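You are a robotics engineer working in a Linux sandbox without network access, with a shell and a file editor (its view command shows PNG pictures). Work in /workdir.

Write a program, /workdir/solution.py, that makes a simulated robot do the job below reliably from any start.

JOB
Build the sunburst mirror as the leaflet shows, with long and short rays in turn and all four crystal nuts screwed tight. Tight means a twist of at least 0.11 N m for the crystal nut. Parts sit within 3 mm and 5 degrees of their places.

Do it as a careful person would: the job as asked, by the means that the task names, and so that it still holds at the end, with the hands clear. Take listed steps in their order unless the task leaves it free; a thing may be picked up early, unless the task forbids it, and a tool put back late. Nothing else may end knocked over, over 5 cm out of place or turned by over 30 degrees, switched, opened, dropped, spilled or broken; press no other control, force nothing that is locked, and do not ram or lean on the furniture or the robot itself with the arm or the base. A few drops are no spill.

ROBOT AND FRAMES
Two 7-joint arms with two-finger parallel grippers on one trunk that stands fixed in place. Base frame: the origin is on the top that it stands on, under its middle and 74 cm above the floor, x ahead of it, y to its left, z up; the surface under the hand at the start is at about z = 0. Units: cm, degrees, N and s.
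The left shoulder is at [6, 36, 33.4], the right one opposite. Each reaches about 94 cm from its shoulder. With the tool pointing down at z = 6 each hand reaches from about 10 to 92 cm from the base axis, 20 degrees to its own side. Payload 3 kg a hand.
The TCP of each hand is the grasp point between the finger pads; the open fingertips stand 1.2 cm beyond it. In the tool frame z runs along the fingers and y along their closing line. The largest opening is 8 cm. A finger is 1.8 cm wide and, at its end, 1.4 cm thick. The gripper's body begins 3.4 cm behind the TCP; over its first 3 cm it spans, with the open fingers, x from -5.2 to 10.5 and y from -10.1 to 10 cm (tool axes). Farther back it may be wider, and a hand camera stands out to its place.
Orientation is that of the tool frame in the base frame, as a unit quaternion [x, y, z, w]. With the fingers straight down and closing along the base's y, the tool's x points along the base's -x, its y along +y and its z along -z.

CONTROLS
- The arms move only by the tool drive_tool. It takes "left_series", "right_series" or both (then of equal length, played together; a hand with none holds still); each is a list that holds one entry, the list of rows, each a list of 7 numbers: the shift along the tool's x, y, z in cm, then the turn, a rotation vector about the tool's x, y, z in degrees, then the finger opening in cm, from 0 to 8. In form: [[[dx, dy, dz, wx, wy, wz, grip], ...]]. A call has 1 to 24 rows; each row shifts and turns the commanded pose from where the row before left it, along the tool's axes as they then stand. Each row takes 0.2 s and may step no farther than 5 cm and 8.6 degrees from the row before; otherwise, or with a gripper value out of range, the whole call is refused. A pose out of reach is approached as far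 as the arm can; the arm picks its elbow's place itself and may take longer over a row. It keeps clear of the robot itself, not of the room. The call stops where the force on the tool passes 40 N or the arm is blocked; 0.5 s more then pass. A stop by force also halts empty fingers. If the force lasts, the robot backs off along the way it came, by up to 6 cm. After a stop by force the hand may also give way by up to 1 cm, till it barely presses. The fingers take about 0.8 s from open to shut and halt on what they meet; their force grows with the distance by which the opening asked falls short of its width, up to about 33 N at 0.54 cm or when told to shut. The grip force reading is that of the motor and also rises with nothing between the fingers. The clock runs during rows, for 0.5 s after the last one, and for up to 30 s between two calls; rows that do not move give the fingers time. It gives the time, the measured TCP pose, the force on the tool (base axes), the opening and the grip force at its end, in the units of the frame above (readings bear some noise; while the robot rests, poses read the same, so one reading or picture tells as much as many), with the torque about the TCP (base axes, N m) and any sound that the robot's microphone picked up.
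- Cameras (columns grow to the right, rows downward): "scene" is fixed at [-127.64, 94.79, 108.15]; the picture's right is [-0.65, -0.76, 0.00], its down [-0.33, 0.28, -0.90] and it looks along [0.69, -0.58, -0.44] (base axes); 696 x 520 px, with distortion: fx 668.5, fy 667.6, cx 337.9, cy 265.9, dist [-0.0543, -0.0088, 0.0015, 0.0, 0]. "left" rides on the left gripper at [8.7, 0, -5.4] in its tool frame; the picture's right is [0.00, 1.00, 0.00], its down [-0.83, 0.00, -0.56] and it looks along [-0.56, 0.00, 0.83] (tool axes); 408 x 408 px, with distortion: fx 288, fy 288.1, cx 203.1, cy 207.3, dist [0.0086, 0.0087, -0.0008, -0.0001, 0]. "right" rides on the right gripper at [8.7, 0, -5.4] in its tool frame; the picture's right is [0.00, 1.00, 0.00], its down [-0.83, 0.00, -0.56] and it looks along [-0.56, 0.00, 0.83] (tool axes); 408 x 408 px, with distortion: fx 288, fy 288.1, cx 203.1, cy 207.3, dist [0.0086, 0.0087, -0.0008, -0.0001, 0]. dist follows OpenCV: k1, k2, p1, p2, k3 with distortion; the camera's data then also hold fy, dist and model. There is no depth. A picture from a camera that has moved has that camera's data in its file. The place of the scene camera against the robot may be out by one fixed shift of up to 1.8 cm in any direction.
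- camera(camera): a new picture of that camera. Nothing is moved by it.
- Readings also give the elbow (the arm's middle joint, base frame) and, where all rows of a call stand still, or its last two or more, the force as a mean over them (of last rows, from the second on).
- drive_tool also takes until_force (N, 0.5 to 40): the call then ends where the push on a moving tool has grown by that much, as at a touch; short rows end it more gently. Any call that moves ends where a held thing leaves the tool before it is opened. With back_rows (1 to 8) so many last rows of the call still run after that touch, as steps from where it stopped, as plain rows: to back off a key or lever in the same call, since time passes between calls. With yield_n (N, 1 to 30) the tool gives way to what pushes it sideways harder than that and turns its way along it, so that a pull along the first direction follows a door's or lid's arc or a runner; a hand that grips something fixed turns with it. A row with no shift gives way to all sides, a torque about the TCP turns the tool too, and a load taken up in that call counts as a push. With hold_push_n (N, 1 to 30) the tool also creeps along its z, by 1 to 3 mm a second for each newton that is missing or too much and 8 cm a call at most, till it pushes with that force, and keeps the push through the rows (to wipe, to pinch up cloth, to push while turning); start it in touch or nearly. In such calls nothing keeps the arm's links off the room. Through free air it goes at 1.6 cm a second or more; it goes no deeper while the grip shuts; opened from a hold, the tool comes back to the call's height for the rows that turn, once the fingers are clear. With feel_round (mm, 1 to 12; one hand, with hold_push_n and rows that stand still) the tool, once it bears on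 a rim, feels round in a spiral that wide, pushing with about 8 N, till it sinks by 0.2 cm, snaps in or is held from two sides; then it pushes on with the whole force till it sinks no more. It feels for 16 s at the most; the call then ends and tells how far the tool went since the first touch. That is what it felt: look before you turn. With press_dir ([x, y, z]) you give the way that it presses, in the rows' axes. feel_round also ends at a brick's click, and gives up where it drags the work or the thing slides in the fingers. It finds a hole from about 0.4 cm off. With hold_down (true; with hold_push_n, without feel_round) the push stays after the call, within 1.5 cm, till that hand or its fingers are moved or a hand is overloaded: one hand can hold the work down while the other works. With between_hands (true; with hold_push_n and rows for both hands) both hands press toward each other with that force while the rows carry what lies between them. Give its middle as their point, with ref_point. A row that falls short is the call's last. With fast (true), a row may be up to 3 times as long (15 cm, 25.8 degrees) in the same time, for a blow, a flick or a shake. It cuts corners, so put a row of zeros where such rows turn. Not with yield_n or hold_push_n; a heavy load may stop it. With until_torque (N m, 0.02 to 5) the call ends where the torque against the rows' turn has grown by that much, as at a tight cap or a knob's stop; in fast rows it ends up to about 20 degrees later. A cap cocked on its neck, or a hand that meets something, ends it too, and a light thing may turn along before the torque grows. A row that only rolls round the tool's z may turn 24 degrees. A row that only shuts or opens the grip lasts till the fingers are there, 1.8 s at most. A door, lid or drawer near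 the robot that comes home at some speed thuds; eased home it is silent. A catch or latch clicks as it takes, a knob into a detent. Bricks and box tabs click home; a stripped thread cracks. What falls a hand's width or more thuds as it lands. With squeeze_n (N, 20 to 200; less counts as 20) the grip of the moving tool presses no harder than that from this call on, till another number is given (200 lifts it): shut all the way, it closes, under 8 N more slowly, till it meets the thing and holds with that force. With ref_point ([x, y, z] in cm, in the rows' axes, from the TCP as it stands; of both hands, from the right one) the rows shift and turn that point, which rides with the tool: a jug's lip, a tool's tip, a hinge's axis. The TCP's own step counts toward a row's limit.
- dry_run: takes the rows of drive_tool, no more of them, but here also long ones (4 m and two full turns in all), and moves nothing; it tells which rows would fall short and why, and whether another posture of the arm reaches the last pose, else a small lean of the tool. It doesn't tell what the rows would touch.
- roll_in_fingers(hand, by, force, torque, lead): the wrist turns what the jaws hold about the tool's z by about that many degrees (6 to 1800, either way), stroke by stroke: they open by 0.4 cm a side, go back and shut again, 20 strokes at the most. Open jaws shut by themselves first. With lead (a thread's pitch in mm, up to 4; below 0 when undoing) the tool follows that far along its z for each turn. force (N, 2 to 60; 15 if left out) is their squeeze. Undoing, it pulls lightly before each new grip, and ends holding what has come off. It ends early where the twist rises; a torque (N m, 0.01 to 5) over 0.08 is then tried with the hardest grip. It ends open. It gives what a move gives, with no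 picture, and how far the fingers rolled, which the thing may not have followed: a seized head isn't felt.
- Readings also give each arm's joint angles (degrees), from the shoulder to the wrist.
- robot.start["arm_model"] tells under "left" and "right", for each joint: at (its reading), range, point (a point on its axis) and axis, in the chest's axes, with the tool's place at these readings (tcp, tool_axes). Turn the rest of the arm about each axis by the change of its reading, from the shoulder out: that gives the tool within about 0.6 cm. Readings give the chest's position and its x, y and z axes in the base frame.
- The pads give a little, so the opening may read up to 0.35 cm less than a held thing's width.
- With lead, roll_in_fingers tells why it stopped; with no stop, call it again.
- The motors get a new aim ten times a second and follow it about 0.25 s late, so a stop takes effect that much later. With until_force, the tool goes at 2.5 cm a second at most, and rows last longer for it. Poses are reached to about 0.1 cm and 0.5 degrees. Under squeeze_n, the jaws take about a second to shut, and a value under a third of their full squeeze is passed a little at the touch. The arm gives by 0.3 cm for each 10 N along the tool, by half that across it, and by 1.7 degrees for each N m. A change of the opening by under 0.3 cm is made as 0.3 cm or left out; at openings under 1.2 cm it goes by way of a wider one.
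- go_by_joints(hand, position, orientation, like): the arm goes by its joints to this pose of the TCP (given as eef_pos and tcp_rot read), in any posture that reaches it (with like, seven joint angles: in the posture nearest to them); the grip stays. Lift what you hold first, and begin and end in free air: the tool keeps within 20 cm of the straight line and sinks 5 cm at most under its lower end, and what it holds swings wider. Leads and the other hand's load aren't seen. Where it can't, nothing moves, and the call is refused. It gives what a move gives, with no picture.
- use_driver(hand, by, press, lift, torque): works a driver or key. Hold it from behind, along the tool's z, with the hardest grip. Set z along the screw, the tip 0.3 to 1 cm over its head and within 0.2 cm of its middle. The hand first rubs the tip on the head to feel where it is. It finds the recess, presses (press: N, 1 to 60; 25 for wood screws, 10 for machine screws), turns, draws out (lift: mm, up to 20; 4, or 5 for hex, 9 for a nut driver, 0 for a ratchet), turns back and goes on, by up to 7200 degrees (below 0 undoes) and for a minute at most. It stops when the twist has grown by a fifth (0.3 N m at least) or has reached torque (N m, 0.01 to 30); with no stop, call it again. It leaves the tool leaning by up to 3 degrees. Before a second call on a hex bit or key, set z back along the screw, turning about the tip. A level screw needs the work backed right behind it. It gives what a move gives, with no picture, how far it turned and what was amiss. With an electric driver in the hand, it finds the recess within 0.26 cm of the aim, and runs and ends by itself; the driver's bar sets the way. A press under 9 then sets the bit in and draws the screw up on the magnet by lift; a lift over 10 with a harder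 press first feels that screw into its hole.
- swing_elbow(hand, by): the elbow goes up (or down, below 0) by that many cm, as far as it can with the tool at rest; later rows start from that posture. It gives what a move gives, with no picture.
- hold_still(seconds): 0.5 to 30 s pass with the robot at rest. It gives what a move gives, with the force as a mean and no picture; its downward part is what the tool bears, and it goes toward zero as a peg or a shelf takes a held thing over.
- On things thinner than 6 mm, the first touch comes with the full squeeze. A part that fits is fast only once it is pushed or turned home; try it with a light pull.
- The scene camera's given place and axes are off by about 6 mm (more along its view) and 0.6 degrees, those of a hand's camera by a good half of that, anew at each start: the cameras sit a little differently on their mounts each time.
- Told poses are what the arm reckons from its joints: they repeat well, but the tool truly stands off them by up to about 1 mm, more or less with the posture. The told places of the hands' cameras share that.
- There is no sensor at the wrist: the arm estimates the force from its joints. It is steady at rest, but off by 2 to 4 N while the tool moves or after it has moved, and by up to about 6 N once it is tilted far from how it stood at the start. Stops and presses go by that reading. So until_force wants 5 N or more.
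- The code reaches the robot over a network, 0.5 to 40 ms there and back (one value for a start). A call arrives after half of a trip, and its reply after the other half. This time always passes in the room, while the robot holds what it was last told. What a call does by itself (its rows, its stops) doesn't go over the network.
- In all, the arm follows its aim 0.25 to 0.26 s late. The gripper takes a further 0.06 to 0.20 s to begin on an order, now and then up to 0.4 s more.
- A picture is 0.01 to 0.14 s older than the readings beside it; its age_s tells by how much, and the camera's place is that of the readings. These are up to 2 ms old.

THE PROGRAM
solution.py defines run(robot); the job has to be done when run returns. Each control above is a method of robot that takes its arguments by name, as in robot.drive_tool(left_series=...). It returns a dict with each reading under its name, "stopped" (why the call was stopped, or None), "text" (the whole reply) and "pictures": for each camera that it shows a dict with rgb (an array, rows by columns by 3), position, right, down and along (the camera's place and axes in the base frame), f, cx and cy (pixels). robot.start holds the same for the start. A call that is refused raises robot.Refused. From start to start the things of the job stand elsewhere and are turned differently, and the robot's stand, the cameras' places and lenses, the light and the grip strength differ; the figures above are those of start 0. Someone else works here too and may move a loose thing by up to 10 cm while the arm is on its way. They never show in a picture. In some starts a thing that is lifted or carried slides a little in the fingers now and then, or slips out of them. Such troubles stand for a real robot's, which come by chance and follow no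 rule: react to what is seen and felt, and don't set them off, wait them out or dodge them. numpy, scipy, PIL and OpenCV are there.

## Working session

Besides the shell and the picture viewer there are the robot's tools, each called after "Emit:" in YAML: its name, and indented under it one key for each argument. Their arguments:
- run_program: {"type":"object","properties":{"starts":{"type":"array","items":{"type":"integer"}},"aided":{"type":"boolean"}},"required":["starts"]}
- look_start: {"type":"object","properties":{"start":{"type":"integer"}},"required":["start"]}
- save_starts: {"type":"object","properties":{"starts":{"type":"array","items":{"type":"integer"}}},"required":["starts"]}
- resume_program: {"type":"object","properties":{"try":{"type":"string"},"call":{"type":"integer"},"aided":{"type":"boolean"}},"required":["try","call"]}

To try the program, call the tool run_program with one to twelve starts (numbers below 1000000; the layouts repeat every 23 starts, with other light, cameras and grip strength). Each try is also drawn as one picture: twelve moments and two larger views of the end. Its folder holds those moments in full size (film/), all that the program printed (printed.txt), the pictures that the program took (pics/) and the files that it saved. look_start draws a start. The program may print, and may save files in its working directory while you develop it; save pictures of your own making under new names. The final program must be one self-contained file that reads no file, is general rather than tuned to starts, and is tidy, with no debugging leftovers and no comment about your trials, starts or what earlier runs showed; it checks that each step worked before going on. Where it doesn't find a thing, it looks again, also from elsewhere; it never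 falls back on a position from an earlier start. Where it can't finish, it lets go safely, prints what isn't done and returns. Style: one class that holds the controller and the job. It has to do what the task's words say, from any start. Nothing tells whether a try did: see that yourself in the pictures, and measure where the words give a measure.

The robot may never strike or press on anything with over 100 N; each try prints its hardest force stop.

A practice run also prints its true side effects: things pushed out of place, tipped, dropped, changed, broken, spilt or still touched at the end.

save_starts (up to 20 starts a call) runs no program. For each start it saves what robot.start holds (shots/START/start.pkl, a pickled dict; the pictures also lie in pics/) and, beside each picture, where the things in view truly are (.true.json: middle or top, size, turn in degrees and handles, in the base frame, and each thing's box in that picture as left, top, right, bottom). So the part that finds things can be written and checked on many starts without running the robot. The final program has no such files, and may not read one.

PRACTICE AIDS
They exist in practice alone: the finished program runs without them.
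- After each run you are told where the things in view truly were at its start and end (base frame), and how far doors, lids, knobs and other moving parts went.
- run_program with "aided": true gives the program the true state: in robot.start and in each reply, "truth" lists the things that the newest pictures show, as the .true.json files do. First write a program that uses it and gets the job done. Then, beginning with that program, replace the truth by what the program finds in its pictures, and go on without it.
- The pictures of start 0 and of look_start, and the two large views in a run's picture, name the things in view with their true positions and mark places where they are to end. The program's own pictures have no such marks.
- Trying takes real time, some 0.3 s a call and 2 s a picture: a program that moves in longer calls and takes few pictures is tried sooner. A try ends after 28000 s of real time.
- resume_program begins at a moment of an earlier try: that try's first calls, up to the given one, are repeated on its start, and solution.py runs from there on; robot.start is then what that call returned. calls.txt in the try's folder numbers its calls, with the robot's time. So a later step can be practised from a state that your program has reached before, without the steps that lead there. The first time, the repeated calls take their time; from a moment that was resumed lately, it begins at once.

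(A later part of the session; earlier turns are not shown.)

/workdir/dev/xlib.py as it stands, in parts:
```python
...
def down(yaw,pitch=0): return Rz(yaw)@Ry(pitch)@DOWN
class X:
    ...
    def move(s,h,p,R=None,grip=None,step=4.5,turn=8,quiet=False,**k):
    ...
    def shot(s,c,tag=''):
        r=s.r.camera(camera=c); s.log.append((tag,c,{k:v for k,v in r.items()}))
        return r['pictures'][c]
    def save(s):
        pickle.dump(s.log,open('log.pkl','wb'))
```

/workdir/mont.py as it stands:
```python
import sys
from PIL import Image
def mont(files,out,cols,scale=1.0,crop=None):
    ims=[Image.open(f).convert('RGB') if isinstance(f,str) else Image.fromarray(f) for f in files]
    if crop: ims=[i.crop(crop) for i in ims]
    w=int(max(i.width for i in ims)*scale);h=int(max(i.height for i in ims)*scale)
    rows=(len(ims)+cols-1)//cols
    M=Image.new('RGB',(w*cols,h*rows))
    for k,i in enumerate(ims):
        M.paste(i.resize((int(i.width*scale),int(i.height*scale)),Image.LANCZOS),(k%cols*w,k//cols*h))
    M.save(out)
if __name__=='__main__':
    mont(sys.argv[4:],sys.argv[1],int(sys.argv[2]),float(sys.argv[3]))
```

```bash
cd /workdir; ls runs/003_start0 runs/003_start0/pics; head -c 3000 runs/003_start0/printed.txt; head -20 runs/003_start0/calls.txt | cut -c1-200
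```

```text
runs/003_start0:
calls.txt
film
film.png
log.pkl
pics
printed.txt
solution.py

runs/003_start0/pics:
000_left.json
000_left.png
000_right.json
000_right.png
000_scene.json
000_scene.png
003_right.json
003_right.png
005_right.json
005_right.png
008_right.json
008_right.png
010_right.json
010_right.png
012_right.json
012_right.png
014_right.json
014_right.png
016_right.json
016_right.png
019_right.json
019_right.png
021_right.json
021_right.png
023_right.json
023_right.png
025_right.json
025_right.png
027_right.json
027_right.png
030_right.json
030_right.png
033_right.json
033_right.png
035_right.json
035_right.png
038_right.json
038_right.png
041_left.json
041_left.png
042_scene.json
042_scene.png
right to [ 20. -72.  30.] err [-0.03  0.09 -0.04] [0.1 0.2 0.1] F [0.1, 0.1, 1.0] w 8.0 0.1 q [-78.4, -26.8, 9.5, 150.6, 4.9, 56.0, -72.6] stop None t 1.3
time: 1.3
left_eef_pos: [53.06, -7.69, 33.92]
left_tcp_rot: [0.0, 1.0, 0.0, 0.0]
left_force: [-0.5, 1.0, -0.2]
left_wrist_torque: [-0.05, -0.03, 0.06]
left_width: 8.0
left_finger_force: 0.0
left_joint angles: [33.6, 16.5, 10.5, 95.9, -3.2, 67.9, 44.9]
left_elbow: [19.09, 25.49, 61.41]
right_eef_pos: [19.97, -71.91, 29.96]
right_tcp_rot: [0.001, 1.0, -0.001, -0.002]
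right_force: [0.1, 0.1, 1.0]
right_wrist_torque: [-0.18, 0.1, 0.2]
right_width: 8.0
right_finger_force: 0.1
right_joint angles: [-78.4, -26.8, 9.5, 150.6, 4.9, 56.0, -72.6]
right_elbow: [5.91, -28.92, 65.29]
right joints allow a turn about the tool's z of: [240.0, -190.0]
chest position: [0.01, -0.02, 33.41]
chest axes: [[1.0, 0.0, 0.0], [0.0, 1.0, 0.0], [0.0, 0.0, 1.0]]
[] 1.3626899719238281
right to [ 38. -55.  30.] err [-0.04  0.    0.14] [0.1 0.1 0. ] F [0.9, 0.5, 1.3] w 8.0 0.1 q [-62.4, -33.7, 30.5, 151.8, 19.0, 59.5, -46.2] stop None t 3.2
taken
right to [ 42. -66.  24.] err [ 0.05 -0.02  0.02] [-0.5 -0.3  0.1] F [-0.1, 1.8, 0.4] w 8.0 0.2 q [-60.1, -10.8, 19.3, 149.0, 35.3, 30.4, -69.7] stop None t 4.3
right to [ 42. -57.  24.] err [-0.02 -0.01 -0.11] [ 0.2 -0.1  0.1] F [-0.7, 0.3, -1.0] w 8.0 0.0 q [-54.8, -21.7, 26.3, 159.1, 42.1, 28.6, -63.8] stop None t 5.5
right to [ 42. -48.  24.] err [ 0.04  0.02 -0.01] [ 0.1  0.2 -0.1] F [-0.2, 1.3, -0.2] w 8.0 0.0 q [-46.6, -31.9, 33.5, 165.7, 47.7, 30.1, -54.0] stop None t 6.6
right to [ 42. -39.  24.] err [-0.03  0.02  0.02] [ 0.  -0.1  0.2] F [0.5, 0.2, -0.3] w 8.0 0.0 q [-37.4, -40.1, 42.5, 169.1, 52.9, 31.8, -40.9] stop None t 7.5
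right to [ 40. -39.  14.] err [0.   0.01 0.01] [-0.3 -0.1 -0.3] F [-0.9, -0.2, -0.1] w 8.0 0.0 q [-46.0, -17.8, 53.8, 169.3, 50.6, 17.2, -40.8] stop None t 8.7
right to [ 40. -48.  14.] err [-0.03 -0.08  0.02] [0.  0.2 0.1] F [-1.0, 1.1, -0.1] w 8.0 0.1 q [-56.3, -12.3, 44.8, 166.6, 40.7, 16.3, -50.0] stop None t 9.8
right to [ 40. -57.  14.] err [0.01 0.03 0.06] [ 0.3  0.  -0.3] F [0.7, 2.0, 0.2] w 8.0 0.0 q [-66.1, -5.0, 37.8, 160.6, 28.1, 16.2, -54.8] stop None t 10.8
right to [ 40. -66.  14.] err [-0.03  0.   -0.04] [-0.3  0.   0.3] F [0.3, 1.7, 0.6] w 8.0 0.0 q [-72.0, 3.8, 30.3, 150.8, 15.4, 19.3, -55.9] stop None t 11.9
right to [ 35. -65.  12.] err [ 0.   -0.07  0.  ] [ 0.1 -0.1 -0.3] F [0.3, 1.0, 0.9] w 8.0 0.1 q [-71.0, 2.4, 25.4, 154.5, -2.5, 23.3, -43.6] stop None t 12.8
right to [ 33. -65.   6.] err [ 0.01  0.13 -0.01] [ 0.1 -0.1  0.2] F [-1.2, 1.4, 1.0] w 8.0 0.1 q [-72.4, 13.4, 20.6, 155.2, -21.3, 12.9, -31.3] stop None t 13.8
right to [ 33. -76.   8.] err [-0.06 -0.09 -0.03] [-0.2 -0.1  0.2] F [1.3, 1.6, 0.1] w 8.0 0.0 q [-79.1, 18.8, 20.6, 139.9, -16.2, 23.4, -44.4] stop None t 14.9
right to [ 35. -85.   8.] err [ 0.06  0.05 -0.02] [ 0.   0.5 -0.3] F [0.7, 0.9, 1.4] w 8.0 0.1 q [-79.5, 28.9, 19.4, 122.1, -18.3, 31.9, -46.9] stop None t1 1.3 s drive_tool
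2 3.2 s drive_tool
3 3.2 s camera
4 4.3 s drive_tool
5 4.3 s camera
6 5.5 s drive_tool
7 5.5 s camera
8 6.6 s drive_tool
9 6.6 s camera
10 7.5 s drive_tool
11 7.5 s camera
12 8.7 s drive_tool
13 8.7 s camera
14 9.8 s drive_tool
15 9.8 s camera
16 10.8 s drive_tool
17 10.8 s camera
18 11.9 s drive_tool
19 11.9 s camera
20 12.8 s drive_tool
```

View /workdir/runs/003_start0/film.png

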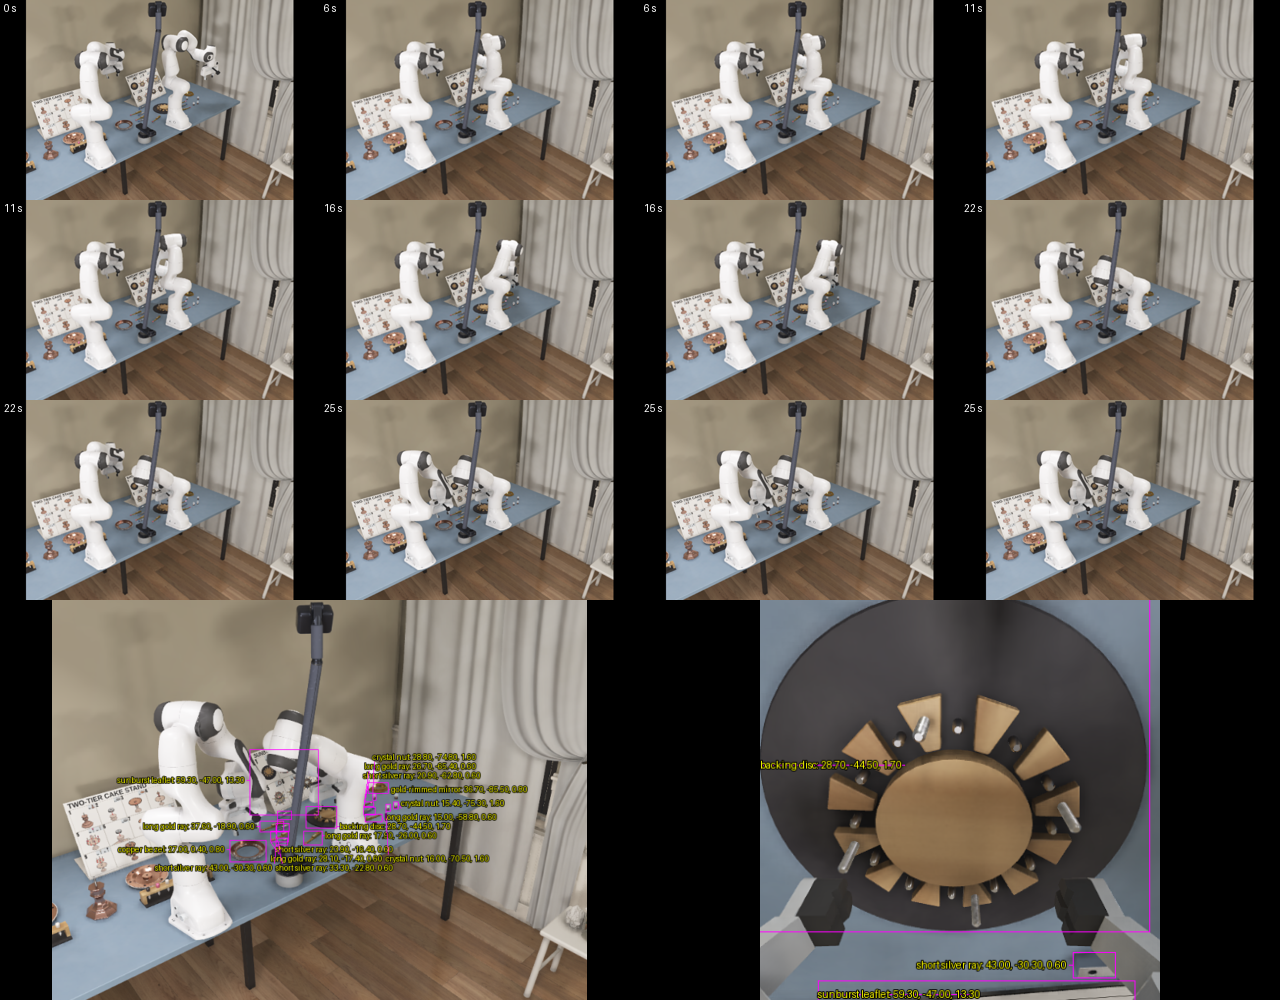

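```bash
cd /workdir; python3 - <<'E'
import pickle,numpy as np
from mont import mont
L=pickle.load(open('runs/003_start0/log.pkl','rb'))
ims=[r['pictures'][c]['rgb'] for t,c,r in L]
mont([i[::-1,::-1].copy() for i in ims[1:9]],'v/a.png',4,1.2)
mont(ims[9:17],'v/b.png',4,1.2)
print(L[15][2].keys()); print(L[15][2]['truth'])
E
```

```text
dict_keys(['stopped', 'text', 'taken', 'truth', 'pictures'])
[{'name': 'backing disc', 'centre': [28.7, -44.5, 1.7], 'size': [20.4, 20.4, 3.4], 'yaw': -92.0, 'tilt': 0, 'foot_top_z': [0.0, 3.4]}, {'name': 'long gold ray', 'centre': [17.9, -26.0, 0.6], 'size': [11.8, 1.5, 1.2], 'yaw': 106.0, 'tilt': 0, 'foot_top_z': [0.0, 1.2]}, {'name': 'short silver ray', 'centre': [23.9, -16.4, 0.6], 'size': [8.8, 1.5, 1.2], 'yaw': 81.0, 'tilt': 0, 'foot_top_z': [0.0, 1.2]}, {'name': 'long gold ray', 'centre': [28.1, -17.4, 0.6], 'size': [11.8, 1.5, 1.2], 'yaw': 94.0, 'tilt': 0, 'foot_top_z': [0.0, 1.2]}, {'name': 'short silver ray', 'centre': [33.3, -22.8, 0.6], 'size': [8.8, 1.5, 1.2], 'yaw': 91.0, 'tilt': 0, 'foot_top_z': [0.0, 1.2]}, {'name': 'long gold ray', 'centre': [37.6, -18.9, 0.6], 'size': [11.8, 1.5, 1.2], 'yaw': 88.0, 'tilt': 0, 'foot_top_z': [0.0, 1.2]}, {'name': 'short silver ray', 'centre': [43.0, -30.3, 0.6], 'size': [8.8, 1.5, 1.2], 'yaw': 97.0, 'tilt': 0, 'foot_top_z': [0.0, 1.2]}, {'name': 'long gold ray', 'centre': [15.0, -58.8, 0.6], 'size': [11.8, 1.5, 1.2], 'yaw': -95.0, 'tilt': 0, 'foot_top_z': [0.0, 1.2]}, {'name': 'short silver ray', 'centre': [20.9, -62.8, 0.6], 'size': [8.8, 1.5, 1.2], 'yaw': -85.0, 'tilt': 0, 'foot_top_z': [0.0, 1.2]}, {'name': 'long gold ray', 'centre': [26.7, -65.4, 0.6], 'size': [11.8, 1.5, 1.2], 'yaw': -93.0, 'tilt': 0, 'foot_top_z': [0.0, 1.2]}, {'name': 'gold-rimmed mirror', 'centre': [36.7, -85.5, 0.8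], 'size': [10.7, 10.7, 1.6], 'yaw': -112.0, 'tilt': 0, 'foot_top_z': [0.0, 1.6]}, {'name': 'copper bezel', 'centre': [27.0, 0.4, 0.8], 'size': [14.4, 14.4, 1.6], 'yaw': -57.0, 'tilt': 0, 'foot_top_z': [0.0, 1.6]}, {'name': 'crystal nut', 'centre': [28.8, -74.8, 1.6], 'size': [2.2, 2.2, 3.1], 'yaw': -54.0, 'tilt': 0, 'foot_top_z': [0.0, 3.1]}, {'name': 'crystal nut', 'centre': [15.4, -75.3, 1.6], 'size': [2.2, 2.2, 3.1], 'yaw': -112.0, 'tilt': 0, 'foot_top_z': [0.0, 3.1]}, {'name': 'crystal nut', 'centre': [16.0, -70.5, 1.6], 'size': [2.2, 2.2, 3.1], 'yaw': -83.0, 'tilt': 0, 'foot_top_z': [0.0, 3.1]}, {'name': 'sunburst leaflet', 'centre': [59.3, -47.0, 13.3], 'size': [42.0, 19.3, 26.5], 'yaw': -81.0, 'tilt': 0, 'foot_top_z': [0.0, 26.5]}]
```

View /workdir/v/a.png

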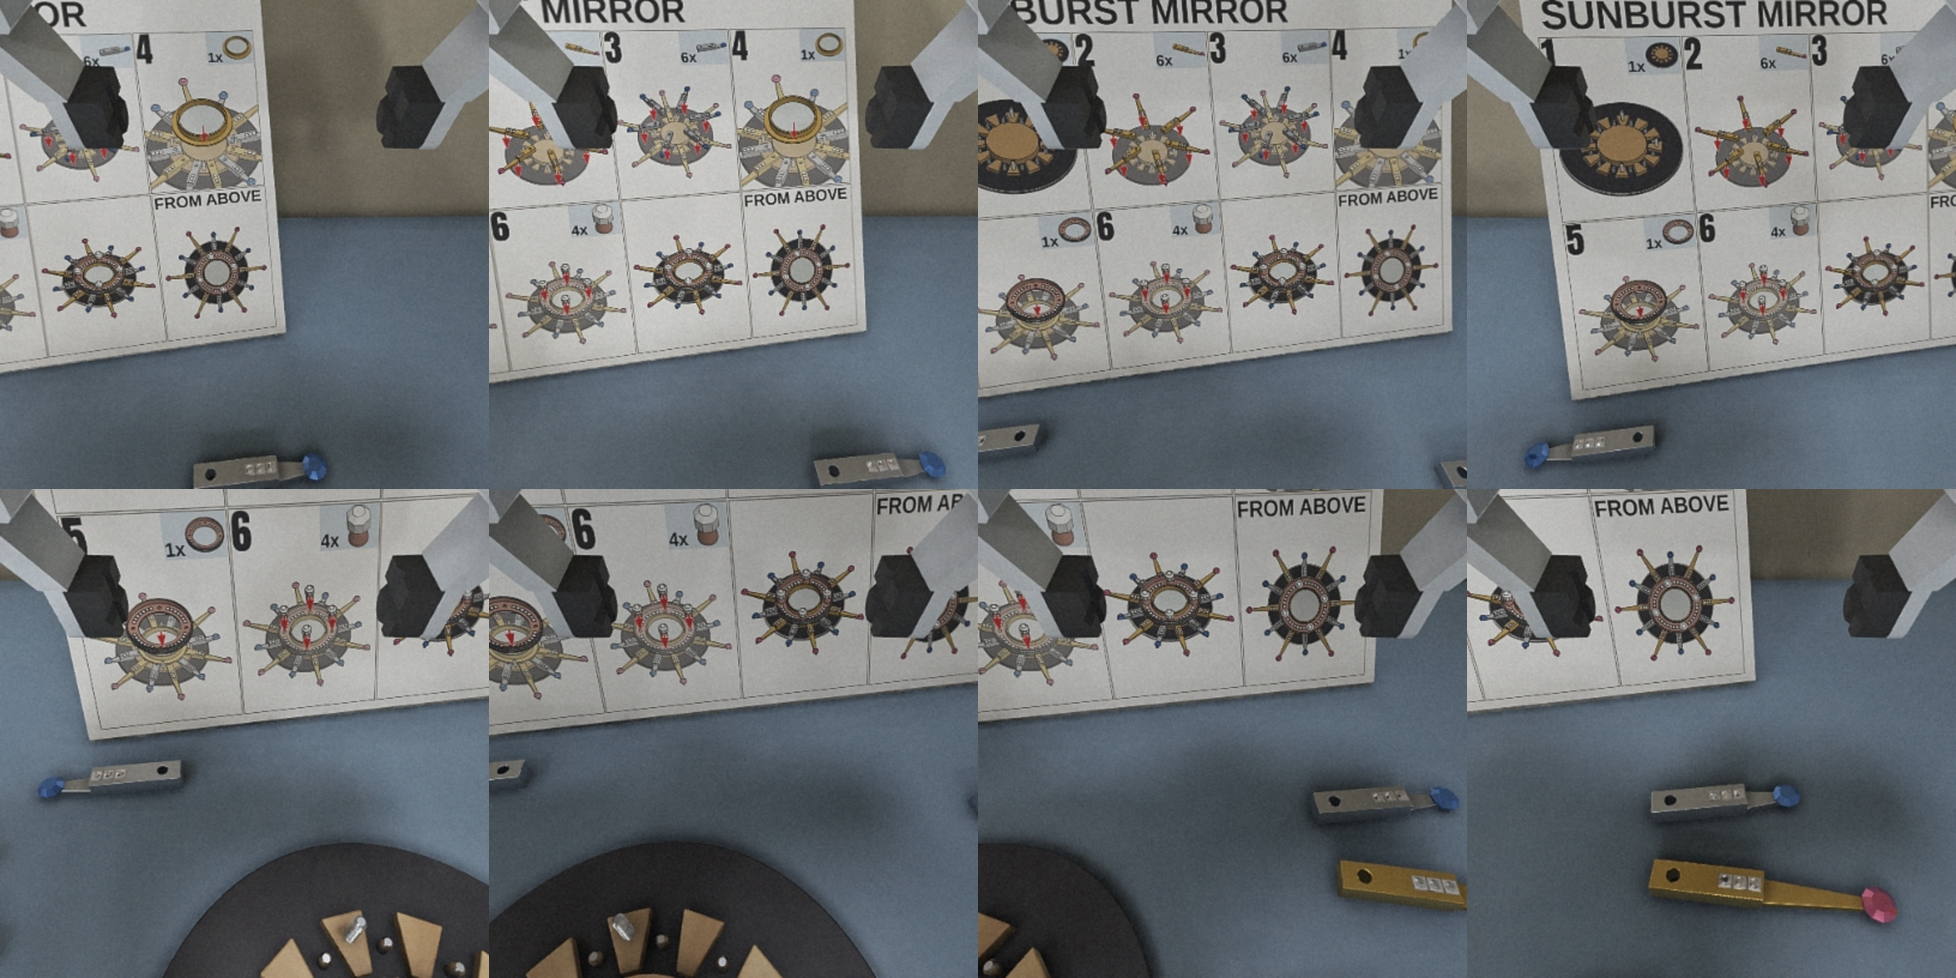

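View /workdir/v/b.png

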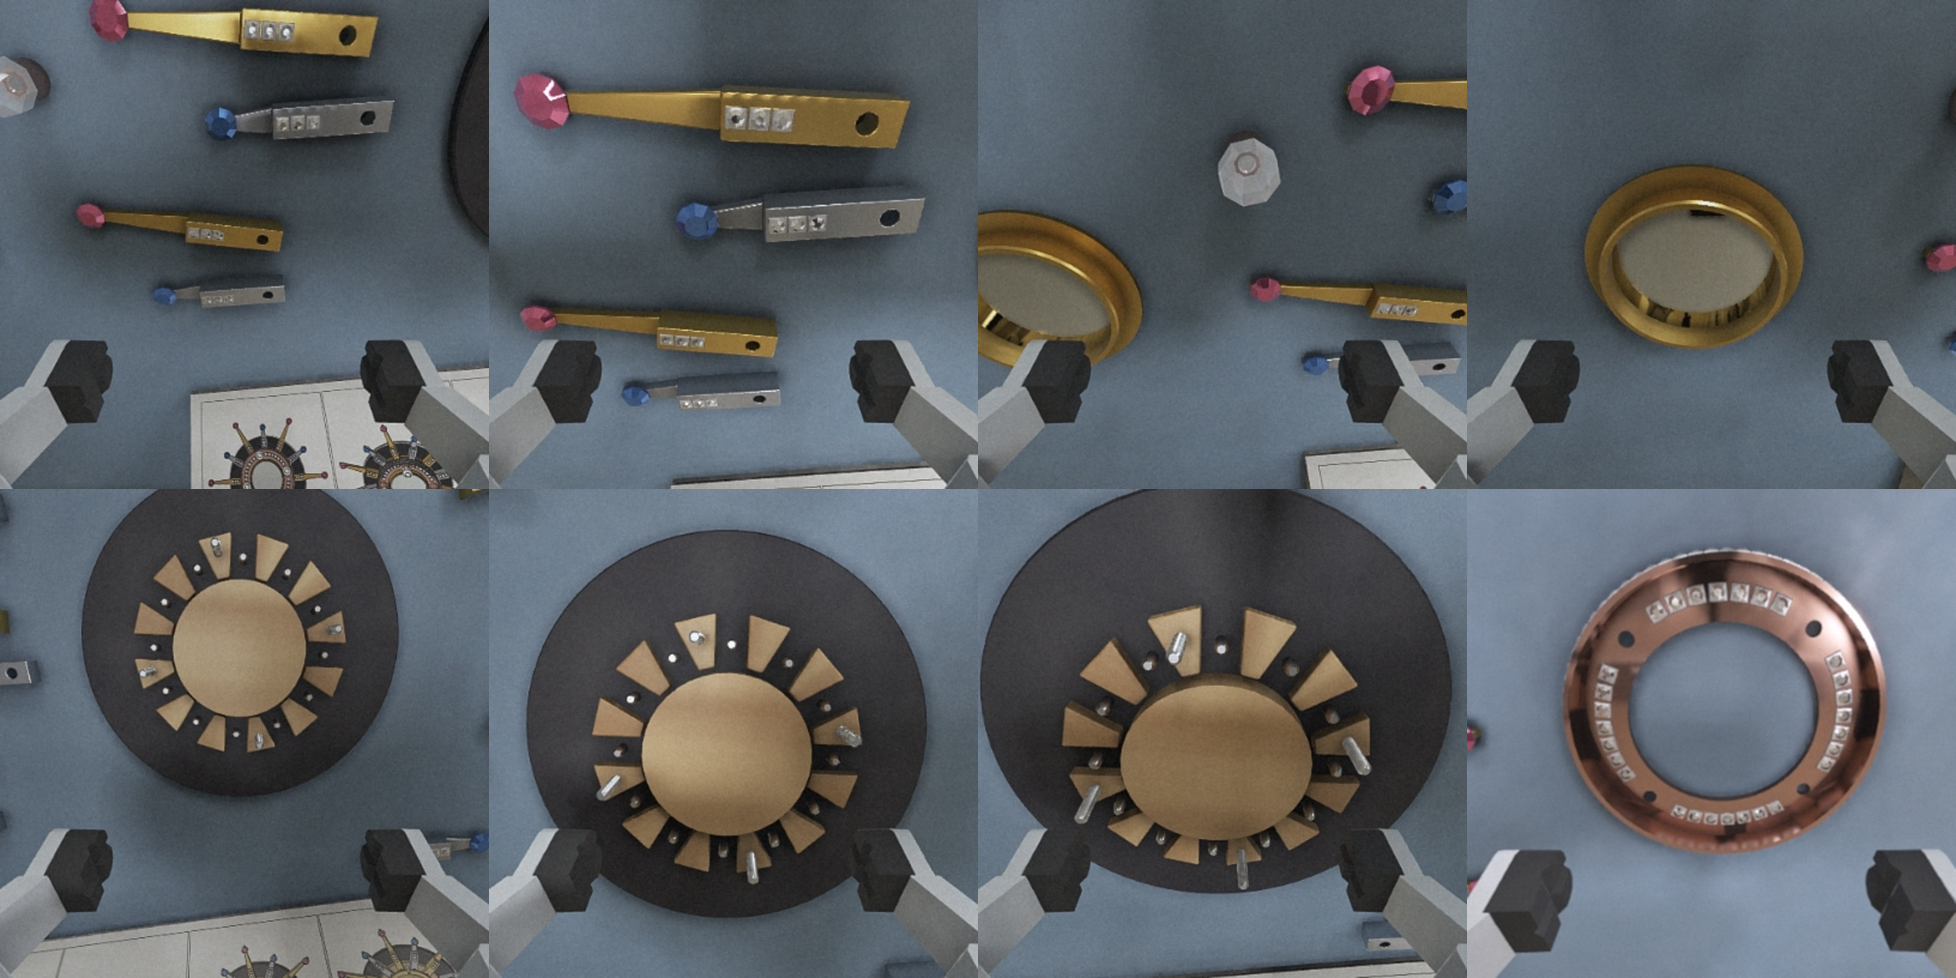

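```bash
cd /workdir; cat > dev/e2.py <<'E'
CAM=np.array([8.7,0,-5.4]);AL=np.array([-0.562,0,0.827])
def lookpose(tgt,dist,yaw,pitch):
    R=down(yaw,pitch); return np.array(tgt)-R@(CAM+AL*dist),R
def run(robot):
    x=X(robot)
    def look(h,tgt,dist,yaw,pitch,tag):
        p,R=lookpose(tgt,dist,yaw,pitch)
        x.move(h,p,R); x.shot(h,tag)
    x.move('left',[40,0,30],down(0))
    for yaw,pitch,d in [(0,30,16),(-60,0,17),(-60,-25,22),(30,0,17),(60,20,15),(-90,15,15)]:
        look('left',[27,.4,1],d,yaw,pitch,'bezel')
    x.move('left',[40,10,30],down(0))
    x.move('right',[20,-72,30],down(0))
    for yaw,pitch,d in [(0,30,14),(-60,0,15),(-60,-25,20),(30,0,15),(-90,15,14)]:
        look('right',[36.7,-85.5,1],d,yaw,pitch,'mirror')
    for yaw,pitch,d in [(0,30,12),(-60,0,13),(-60,-25,15),(-90,-35,16),(-120,15,12)]:
        look('right',[28.8,-74.8,1.5],d,yaw,pitch,'nut')
    for yaw,pitch,d in [(-90,30,12),(-90,0,13),(-40,-25,17),(0,30,12),(30,10,13),(90,10,13)]:
        look('right',[26.7,-65.4,1],d,yaw,pitch,'ray')
    x.move('right',[35,-60,15],down(60))
    for yaw,pitch,d in [(90,30,16),(90,0,17),(90,-25,22),(60,-10,18),(120,10,16)]:
        look('right',[28.7,-44.5,1],d,yaw,pitch,'disc')
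    x.move('right',[35,-50,15],down(0,20))
    for yaw,pitch,d in [(0,30,16),(-40,25,17),(-90,10,17),(-90,-25,22)]:
        look('right',[28.7,-44.5,1],d,yaw,pitch,'disc')
    x.save()
E
cat dev/xlib.py dev/e2.py > solution.py
```

```text
(no output)
```

Emit:
run_program:
  starts: [0]
  aided: true

```text
start 0: the program ran to its end; ended at 72 s after 67 calls; force stops 0; side effects: none; picture: runs/004_start0/film.png
truly, at the start (base frame, cm): backing disc middle [28.7, -44.5, 1.7], turned -92.0 degrees; long gold ray middle [17.9, -26.0, 0.6], turned 106.0 degrees; short silver ray middle [23.9, -16.4, 0.6], turned 81.0 degrees; long gold ray middle [28.1, -17.4, 0.6], turned 94.0 degrees; short silver ray middle [33.3, -22.8, 0.6], turned 91.0 degrees; long gold ray middle [37.6, -18.9, 0.6], turned 88.0 degrees; short silver ray middle [43.0, -30.3, 0.6], turned 97.0 degrees; long gold ray middle [15.0, -58.8, 0.6], turned -95.0 degrees; short silver ray middle [20.9, -62.8, 0.6], turned -85.0 degrees; long gold ray middle [26.7, -65.4, 0.6], turned -93.0 degrees; short silver ray middle [30.4, -62.4, 0.6], turned -86.0 degrees; long gold ray middle [36.4, -68.5, 0.6], turned -97.0 degrees; short silver ray middle [41.5, -66.5, 0.6], turned -84.0 degrees; gold-rimmed mirror middle [36.7, -85.5, 0.8], turned -112.0 degrees; copper bezel middle [27.0, 0.4, 0.8], turned -57.0 degrees; crystal nut middle [28.8, -74.8, 1.6], turned -54.0 degrees
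truly, at the end (base frame, cm): backing disc middle [28.7, -44.5, 1.7], turned -92.0 degrees; long gold ray middle [17.9, -26.0, 0.6], turned 106.0 degrees; short silver ray middle [23.9, -16.4, 0.6], turned 81.0 degrees; long gold ray middle [28.1, -17.4, 0.6], turned 94.0 degrees; short silver ray middle [33.3, -22.8, 0.6], turned 91.0 degrees; long gold ray middle [37.6, -18.9, 0.6], turned 88.0 degrees; short silver ray middle [43.0, -30.3, 0.6], turned 97.0 degrees; long gold ray middle [15.0, -58.8, 0.6], turned -95.0 degrees; short silver ray middle [20.9, -62.8, 0.6], turned -85.0 degrees; long gold ray middle [26.7, -65.4, 0.6], turned -93.0 degrees; short silver ray middle [30.4, -62.4, 0.6], turned -86.0 degrees; gold-rimmed mirror middle [36.7, -85.5, 0.8], turned -112.0 degrees; copper bezel middle [27.0, 0.4, 0.8], turned -57.0 degrees; crystal nut middle [28.8, -74.8, 1.6], turned -54.0 degrees; crystal nut middle [15.4, -75.3, 1.6], turned -112.0 degrees; crystal nut middle [16.0, -70.5, 1.6], turned -83.0 degrees
 0.02 -0.03 -0.04] [-0.4 -0.1 -0.1] F [0.7, 0.2, -1.4] w 8.0 0.0 q [-155.2, 29.1, 70.0, 161.2, -137.7, 11.1, 85.1] stop None t 51.2
right to [ 30.66 -65.4    3.94] err [-0.03  0.04  0.06] [-0.5  0.1 -0. ] F [1.5, 0.4, 1.5] w 8.0 0.0 q [-96.3, 33.1, 49.7, 138.3, -54.8, 60.7, -0.8] stop None t 53.6
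right to [ 28.69 -64.25   6.03] err [-0.05 -0.   -0.08] [ 0.5  0.1 -0.3] F [2.2, -0.8, 0.6] w 8.0 0.0 q [-118.6, 22.1, 59.6, 154.6, -68.1, 31.6, -27.1] stop None t 55.1
right to [ 26.7  -63.1    6.03] err [ 0.09  0.06 -0.02] [-0.2 -0.1  0.1] F [-0.1, -1.5, 0.2] w 8.0 0.1 q [-126.3, 20.3, 59.4, 159.2, -89.0, 20.9, -72.7] stop None t 57.2
right to [ 35. -60.  15.] err [-0.04 -0.08  0.04] [-0.4 -0.1  0.3] F [1.2, 0.3, 0.2] w 8.0 0.0 q [-151.6, 24.2, 104.3, 157.6, -41.8, 36.6, -69.9] stop None t 58.6
right to [ 28.7  -40.84   7.93] err [  3.8  -11.74   4.25] [ -4.6 -18.   17.9] F [-0.9, -1.2, 1.9] w 8.0 0.2 q [-159.4, 20.9, 118.7, 168.8, -64.6, 31.6, -52.4] stop None t 59.7
right to [ 28.7  -45.35   9.66] err [ 3.81 -7.26  2.54] [ 0.1 11.7 18.5] F [-0.9, -1.4, 1.9] w 8.0 0.0 q [-159.3, 21.0, 118.5, 168.8, -64.3, 31.7, -52.6] stop None t 60.5
right to [ 28.7  -53.23  11.05] err [-0.05 -0.03  0.  ] [ 0.   0.1 -0.2] F [1.0, 2.5, 1.4] w 8.0 0.1 q [-151.5, 43.9, 88.6, 162.9, -40.6, 49.1, -108.8] stop None t 62.1
right to [ 27.18 -47.13  10.1 ] err [ 0.79 -3.03  0.52] [ -4.4  -7.2 -14.1] F [0.5, 1.5, 0.7] w 8.0 0.1 q [-161.7, 32.7, 100.6, 173.7, -38.4, 32.4, -94.1] stop None t 63.6
right to [ 28.16 -43.57   8.76] err [-0.19 -6.61  1.86] [  2.  -26.3  45.5] F [0.6, 1.2, 0.6] w 8.0 0.2 q [-161.6, 32.7, 100.5, 173.6, -38.4, 32.5, -94.3] stop None t 64.3
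right to [ 35. -50.  15.] err [-0.03 -0.03 -0.04] [-0.1  0.2  0.3] F [0.7, -0.5, 1.2] w 8.0 0.1 q [-137.8, 20.0, 111.9, 155.7, -31.2, 56.7, 1.7] stop None t 67.0
right to [ 32.36 -44.5    7.93] err [-0.02  0.01 -0.05] [ 0.1  0.3 -0.3] F [1.8, 0.4, 2.0] w 8.0 0.1 q [-124.4, -11.7, 114.1, 158.0, 5.8, 47.1, -18.2] stop None t 68.1
right to [ 30.91 -46.35   9.21] err [ 0.08 -0.03  0.07] [-0.3 -0.4 -0.2] F [1.8, 2.6, -0.4] w 8.0 0.1 q [-131.4, 9.4, 101.9, 163.2, -5.2, 43.0, 17.1] stop None t 69.8
right to [ 28.7  -45.16   9.68] err [ 0.57 -0.3  -0.15] [  3.9   4.  -13.2] F [0.4, 1.9, 0.1] w 8.0 0.0 q [-148.4, 27.8, 102.3, 173.8, -39.7, 32.4, 72.3] stop None t 71.6
right to [ 28.7  -35.77  11.05] err [ 0.58 -9.68 -1.52] [ -0.2  38.8 -14.1] F [0.5, 1.9, 0.1] w 8.0 0.1 q [-148.3, 27.8, 102.3, 173.8, -39.6, 32.5, 72.2] stop None t 72.3
```

```bash
cd /workdir; python3 - <<'E'
import pickle,numpy as np
from mont import mont
L=pickle.load(open('runs/004_start0/log.pkl','rb'))
ims=[r['pictures'][c]['rgb'][::-1,::-1].copy() for t,c,r in L]
mont(ims[:16],'v/a.png',4,1.2)
mont(ims[16:],'v/b.png',4,1.2)
E
```

```text
(no output)
```

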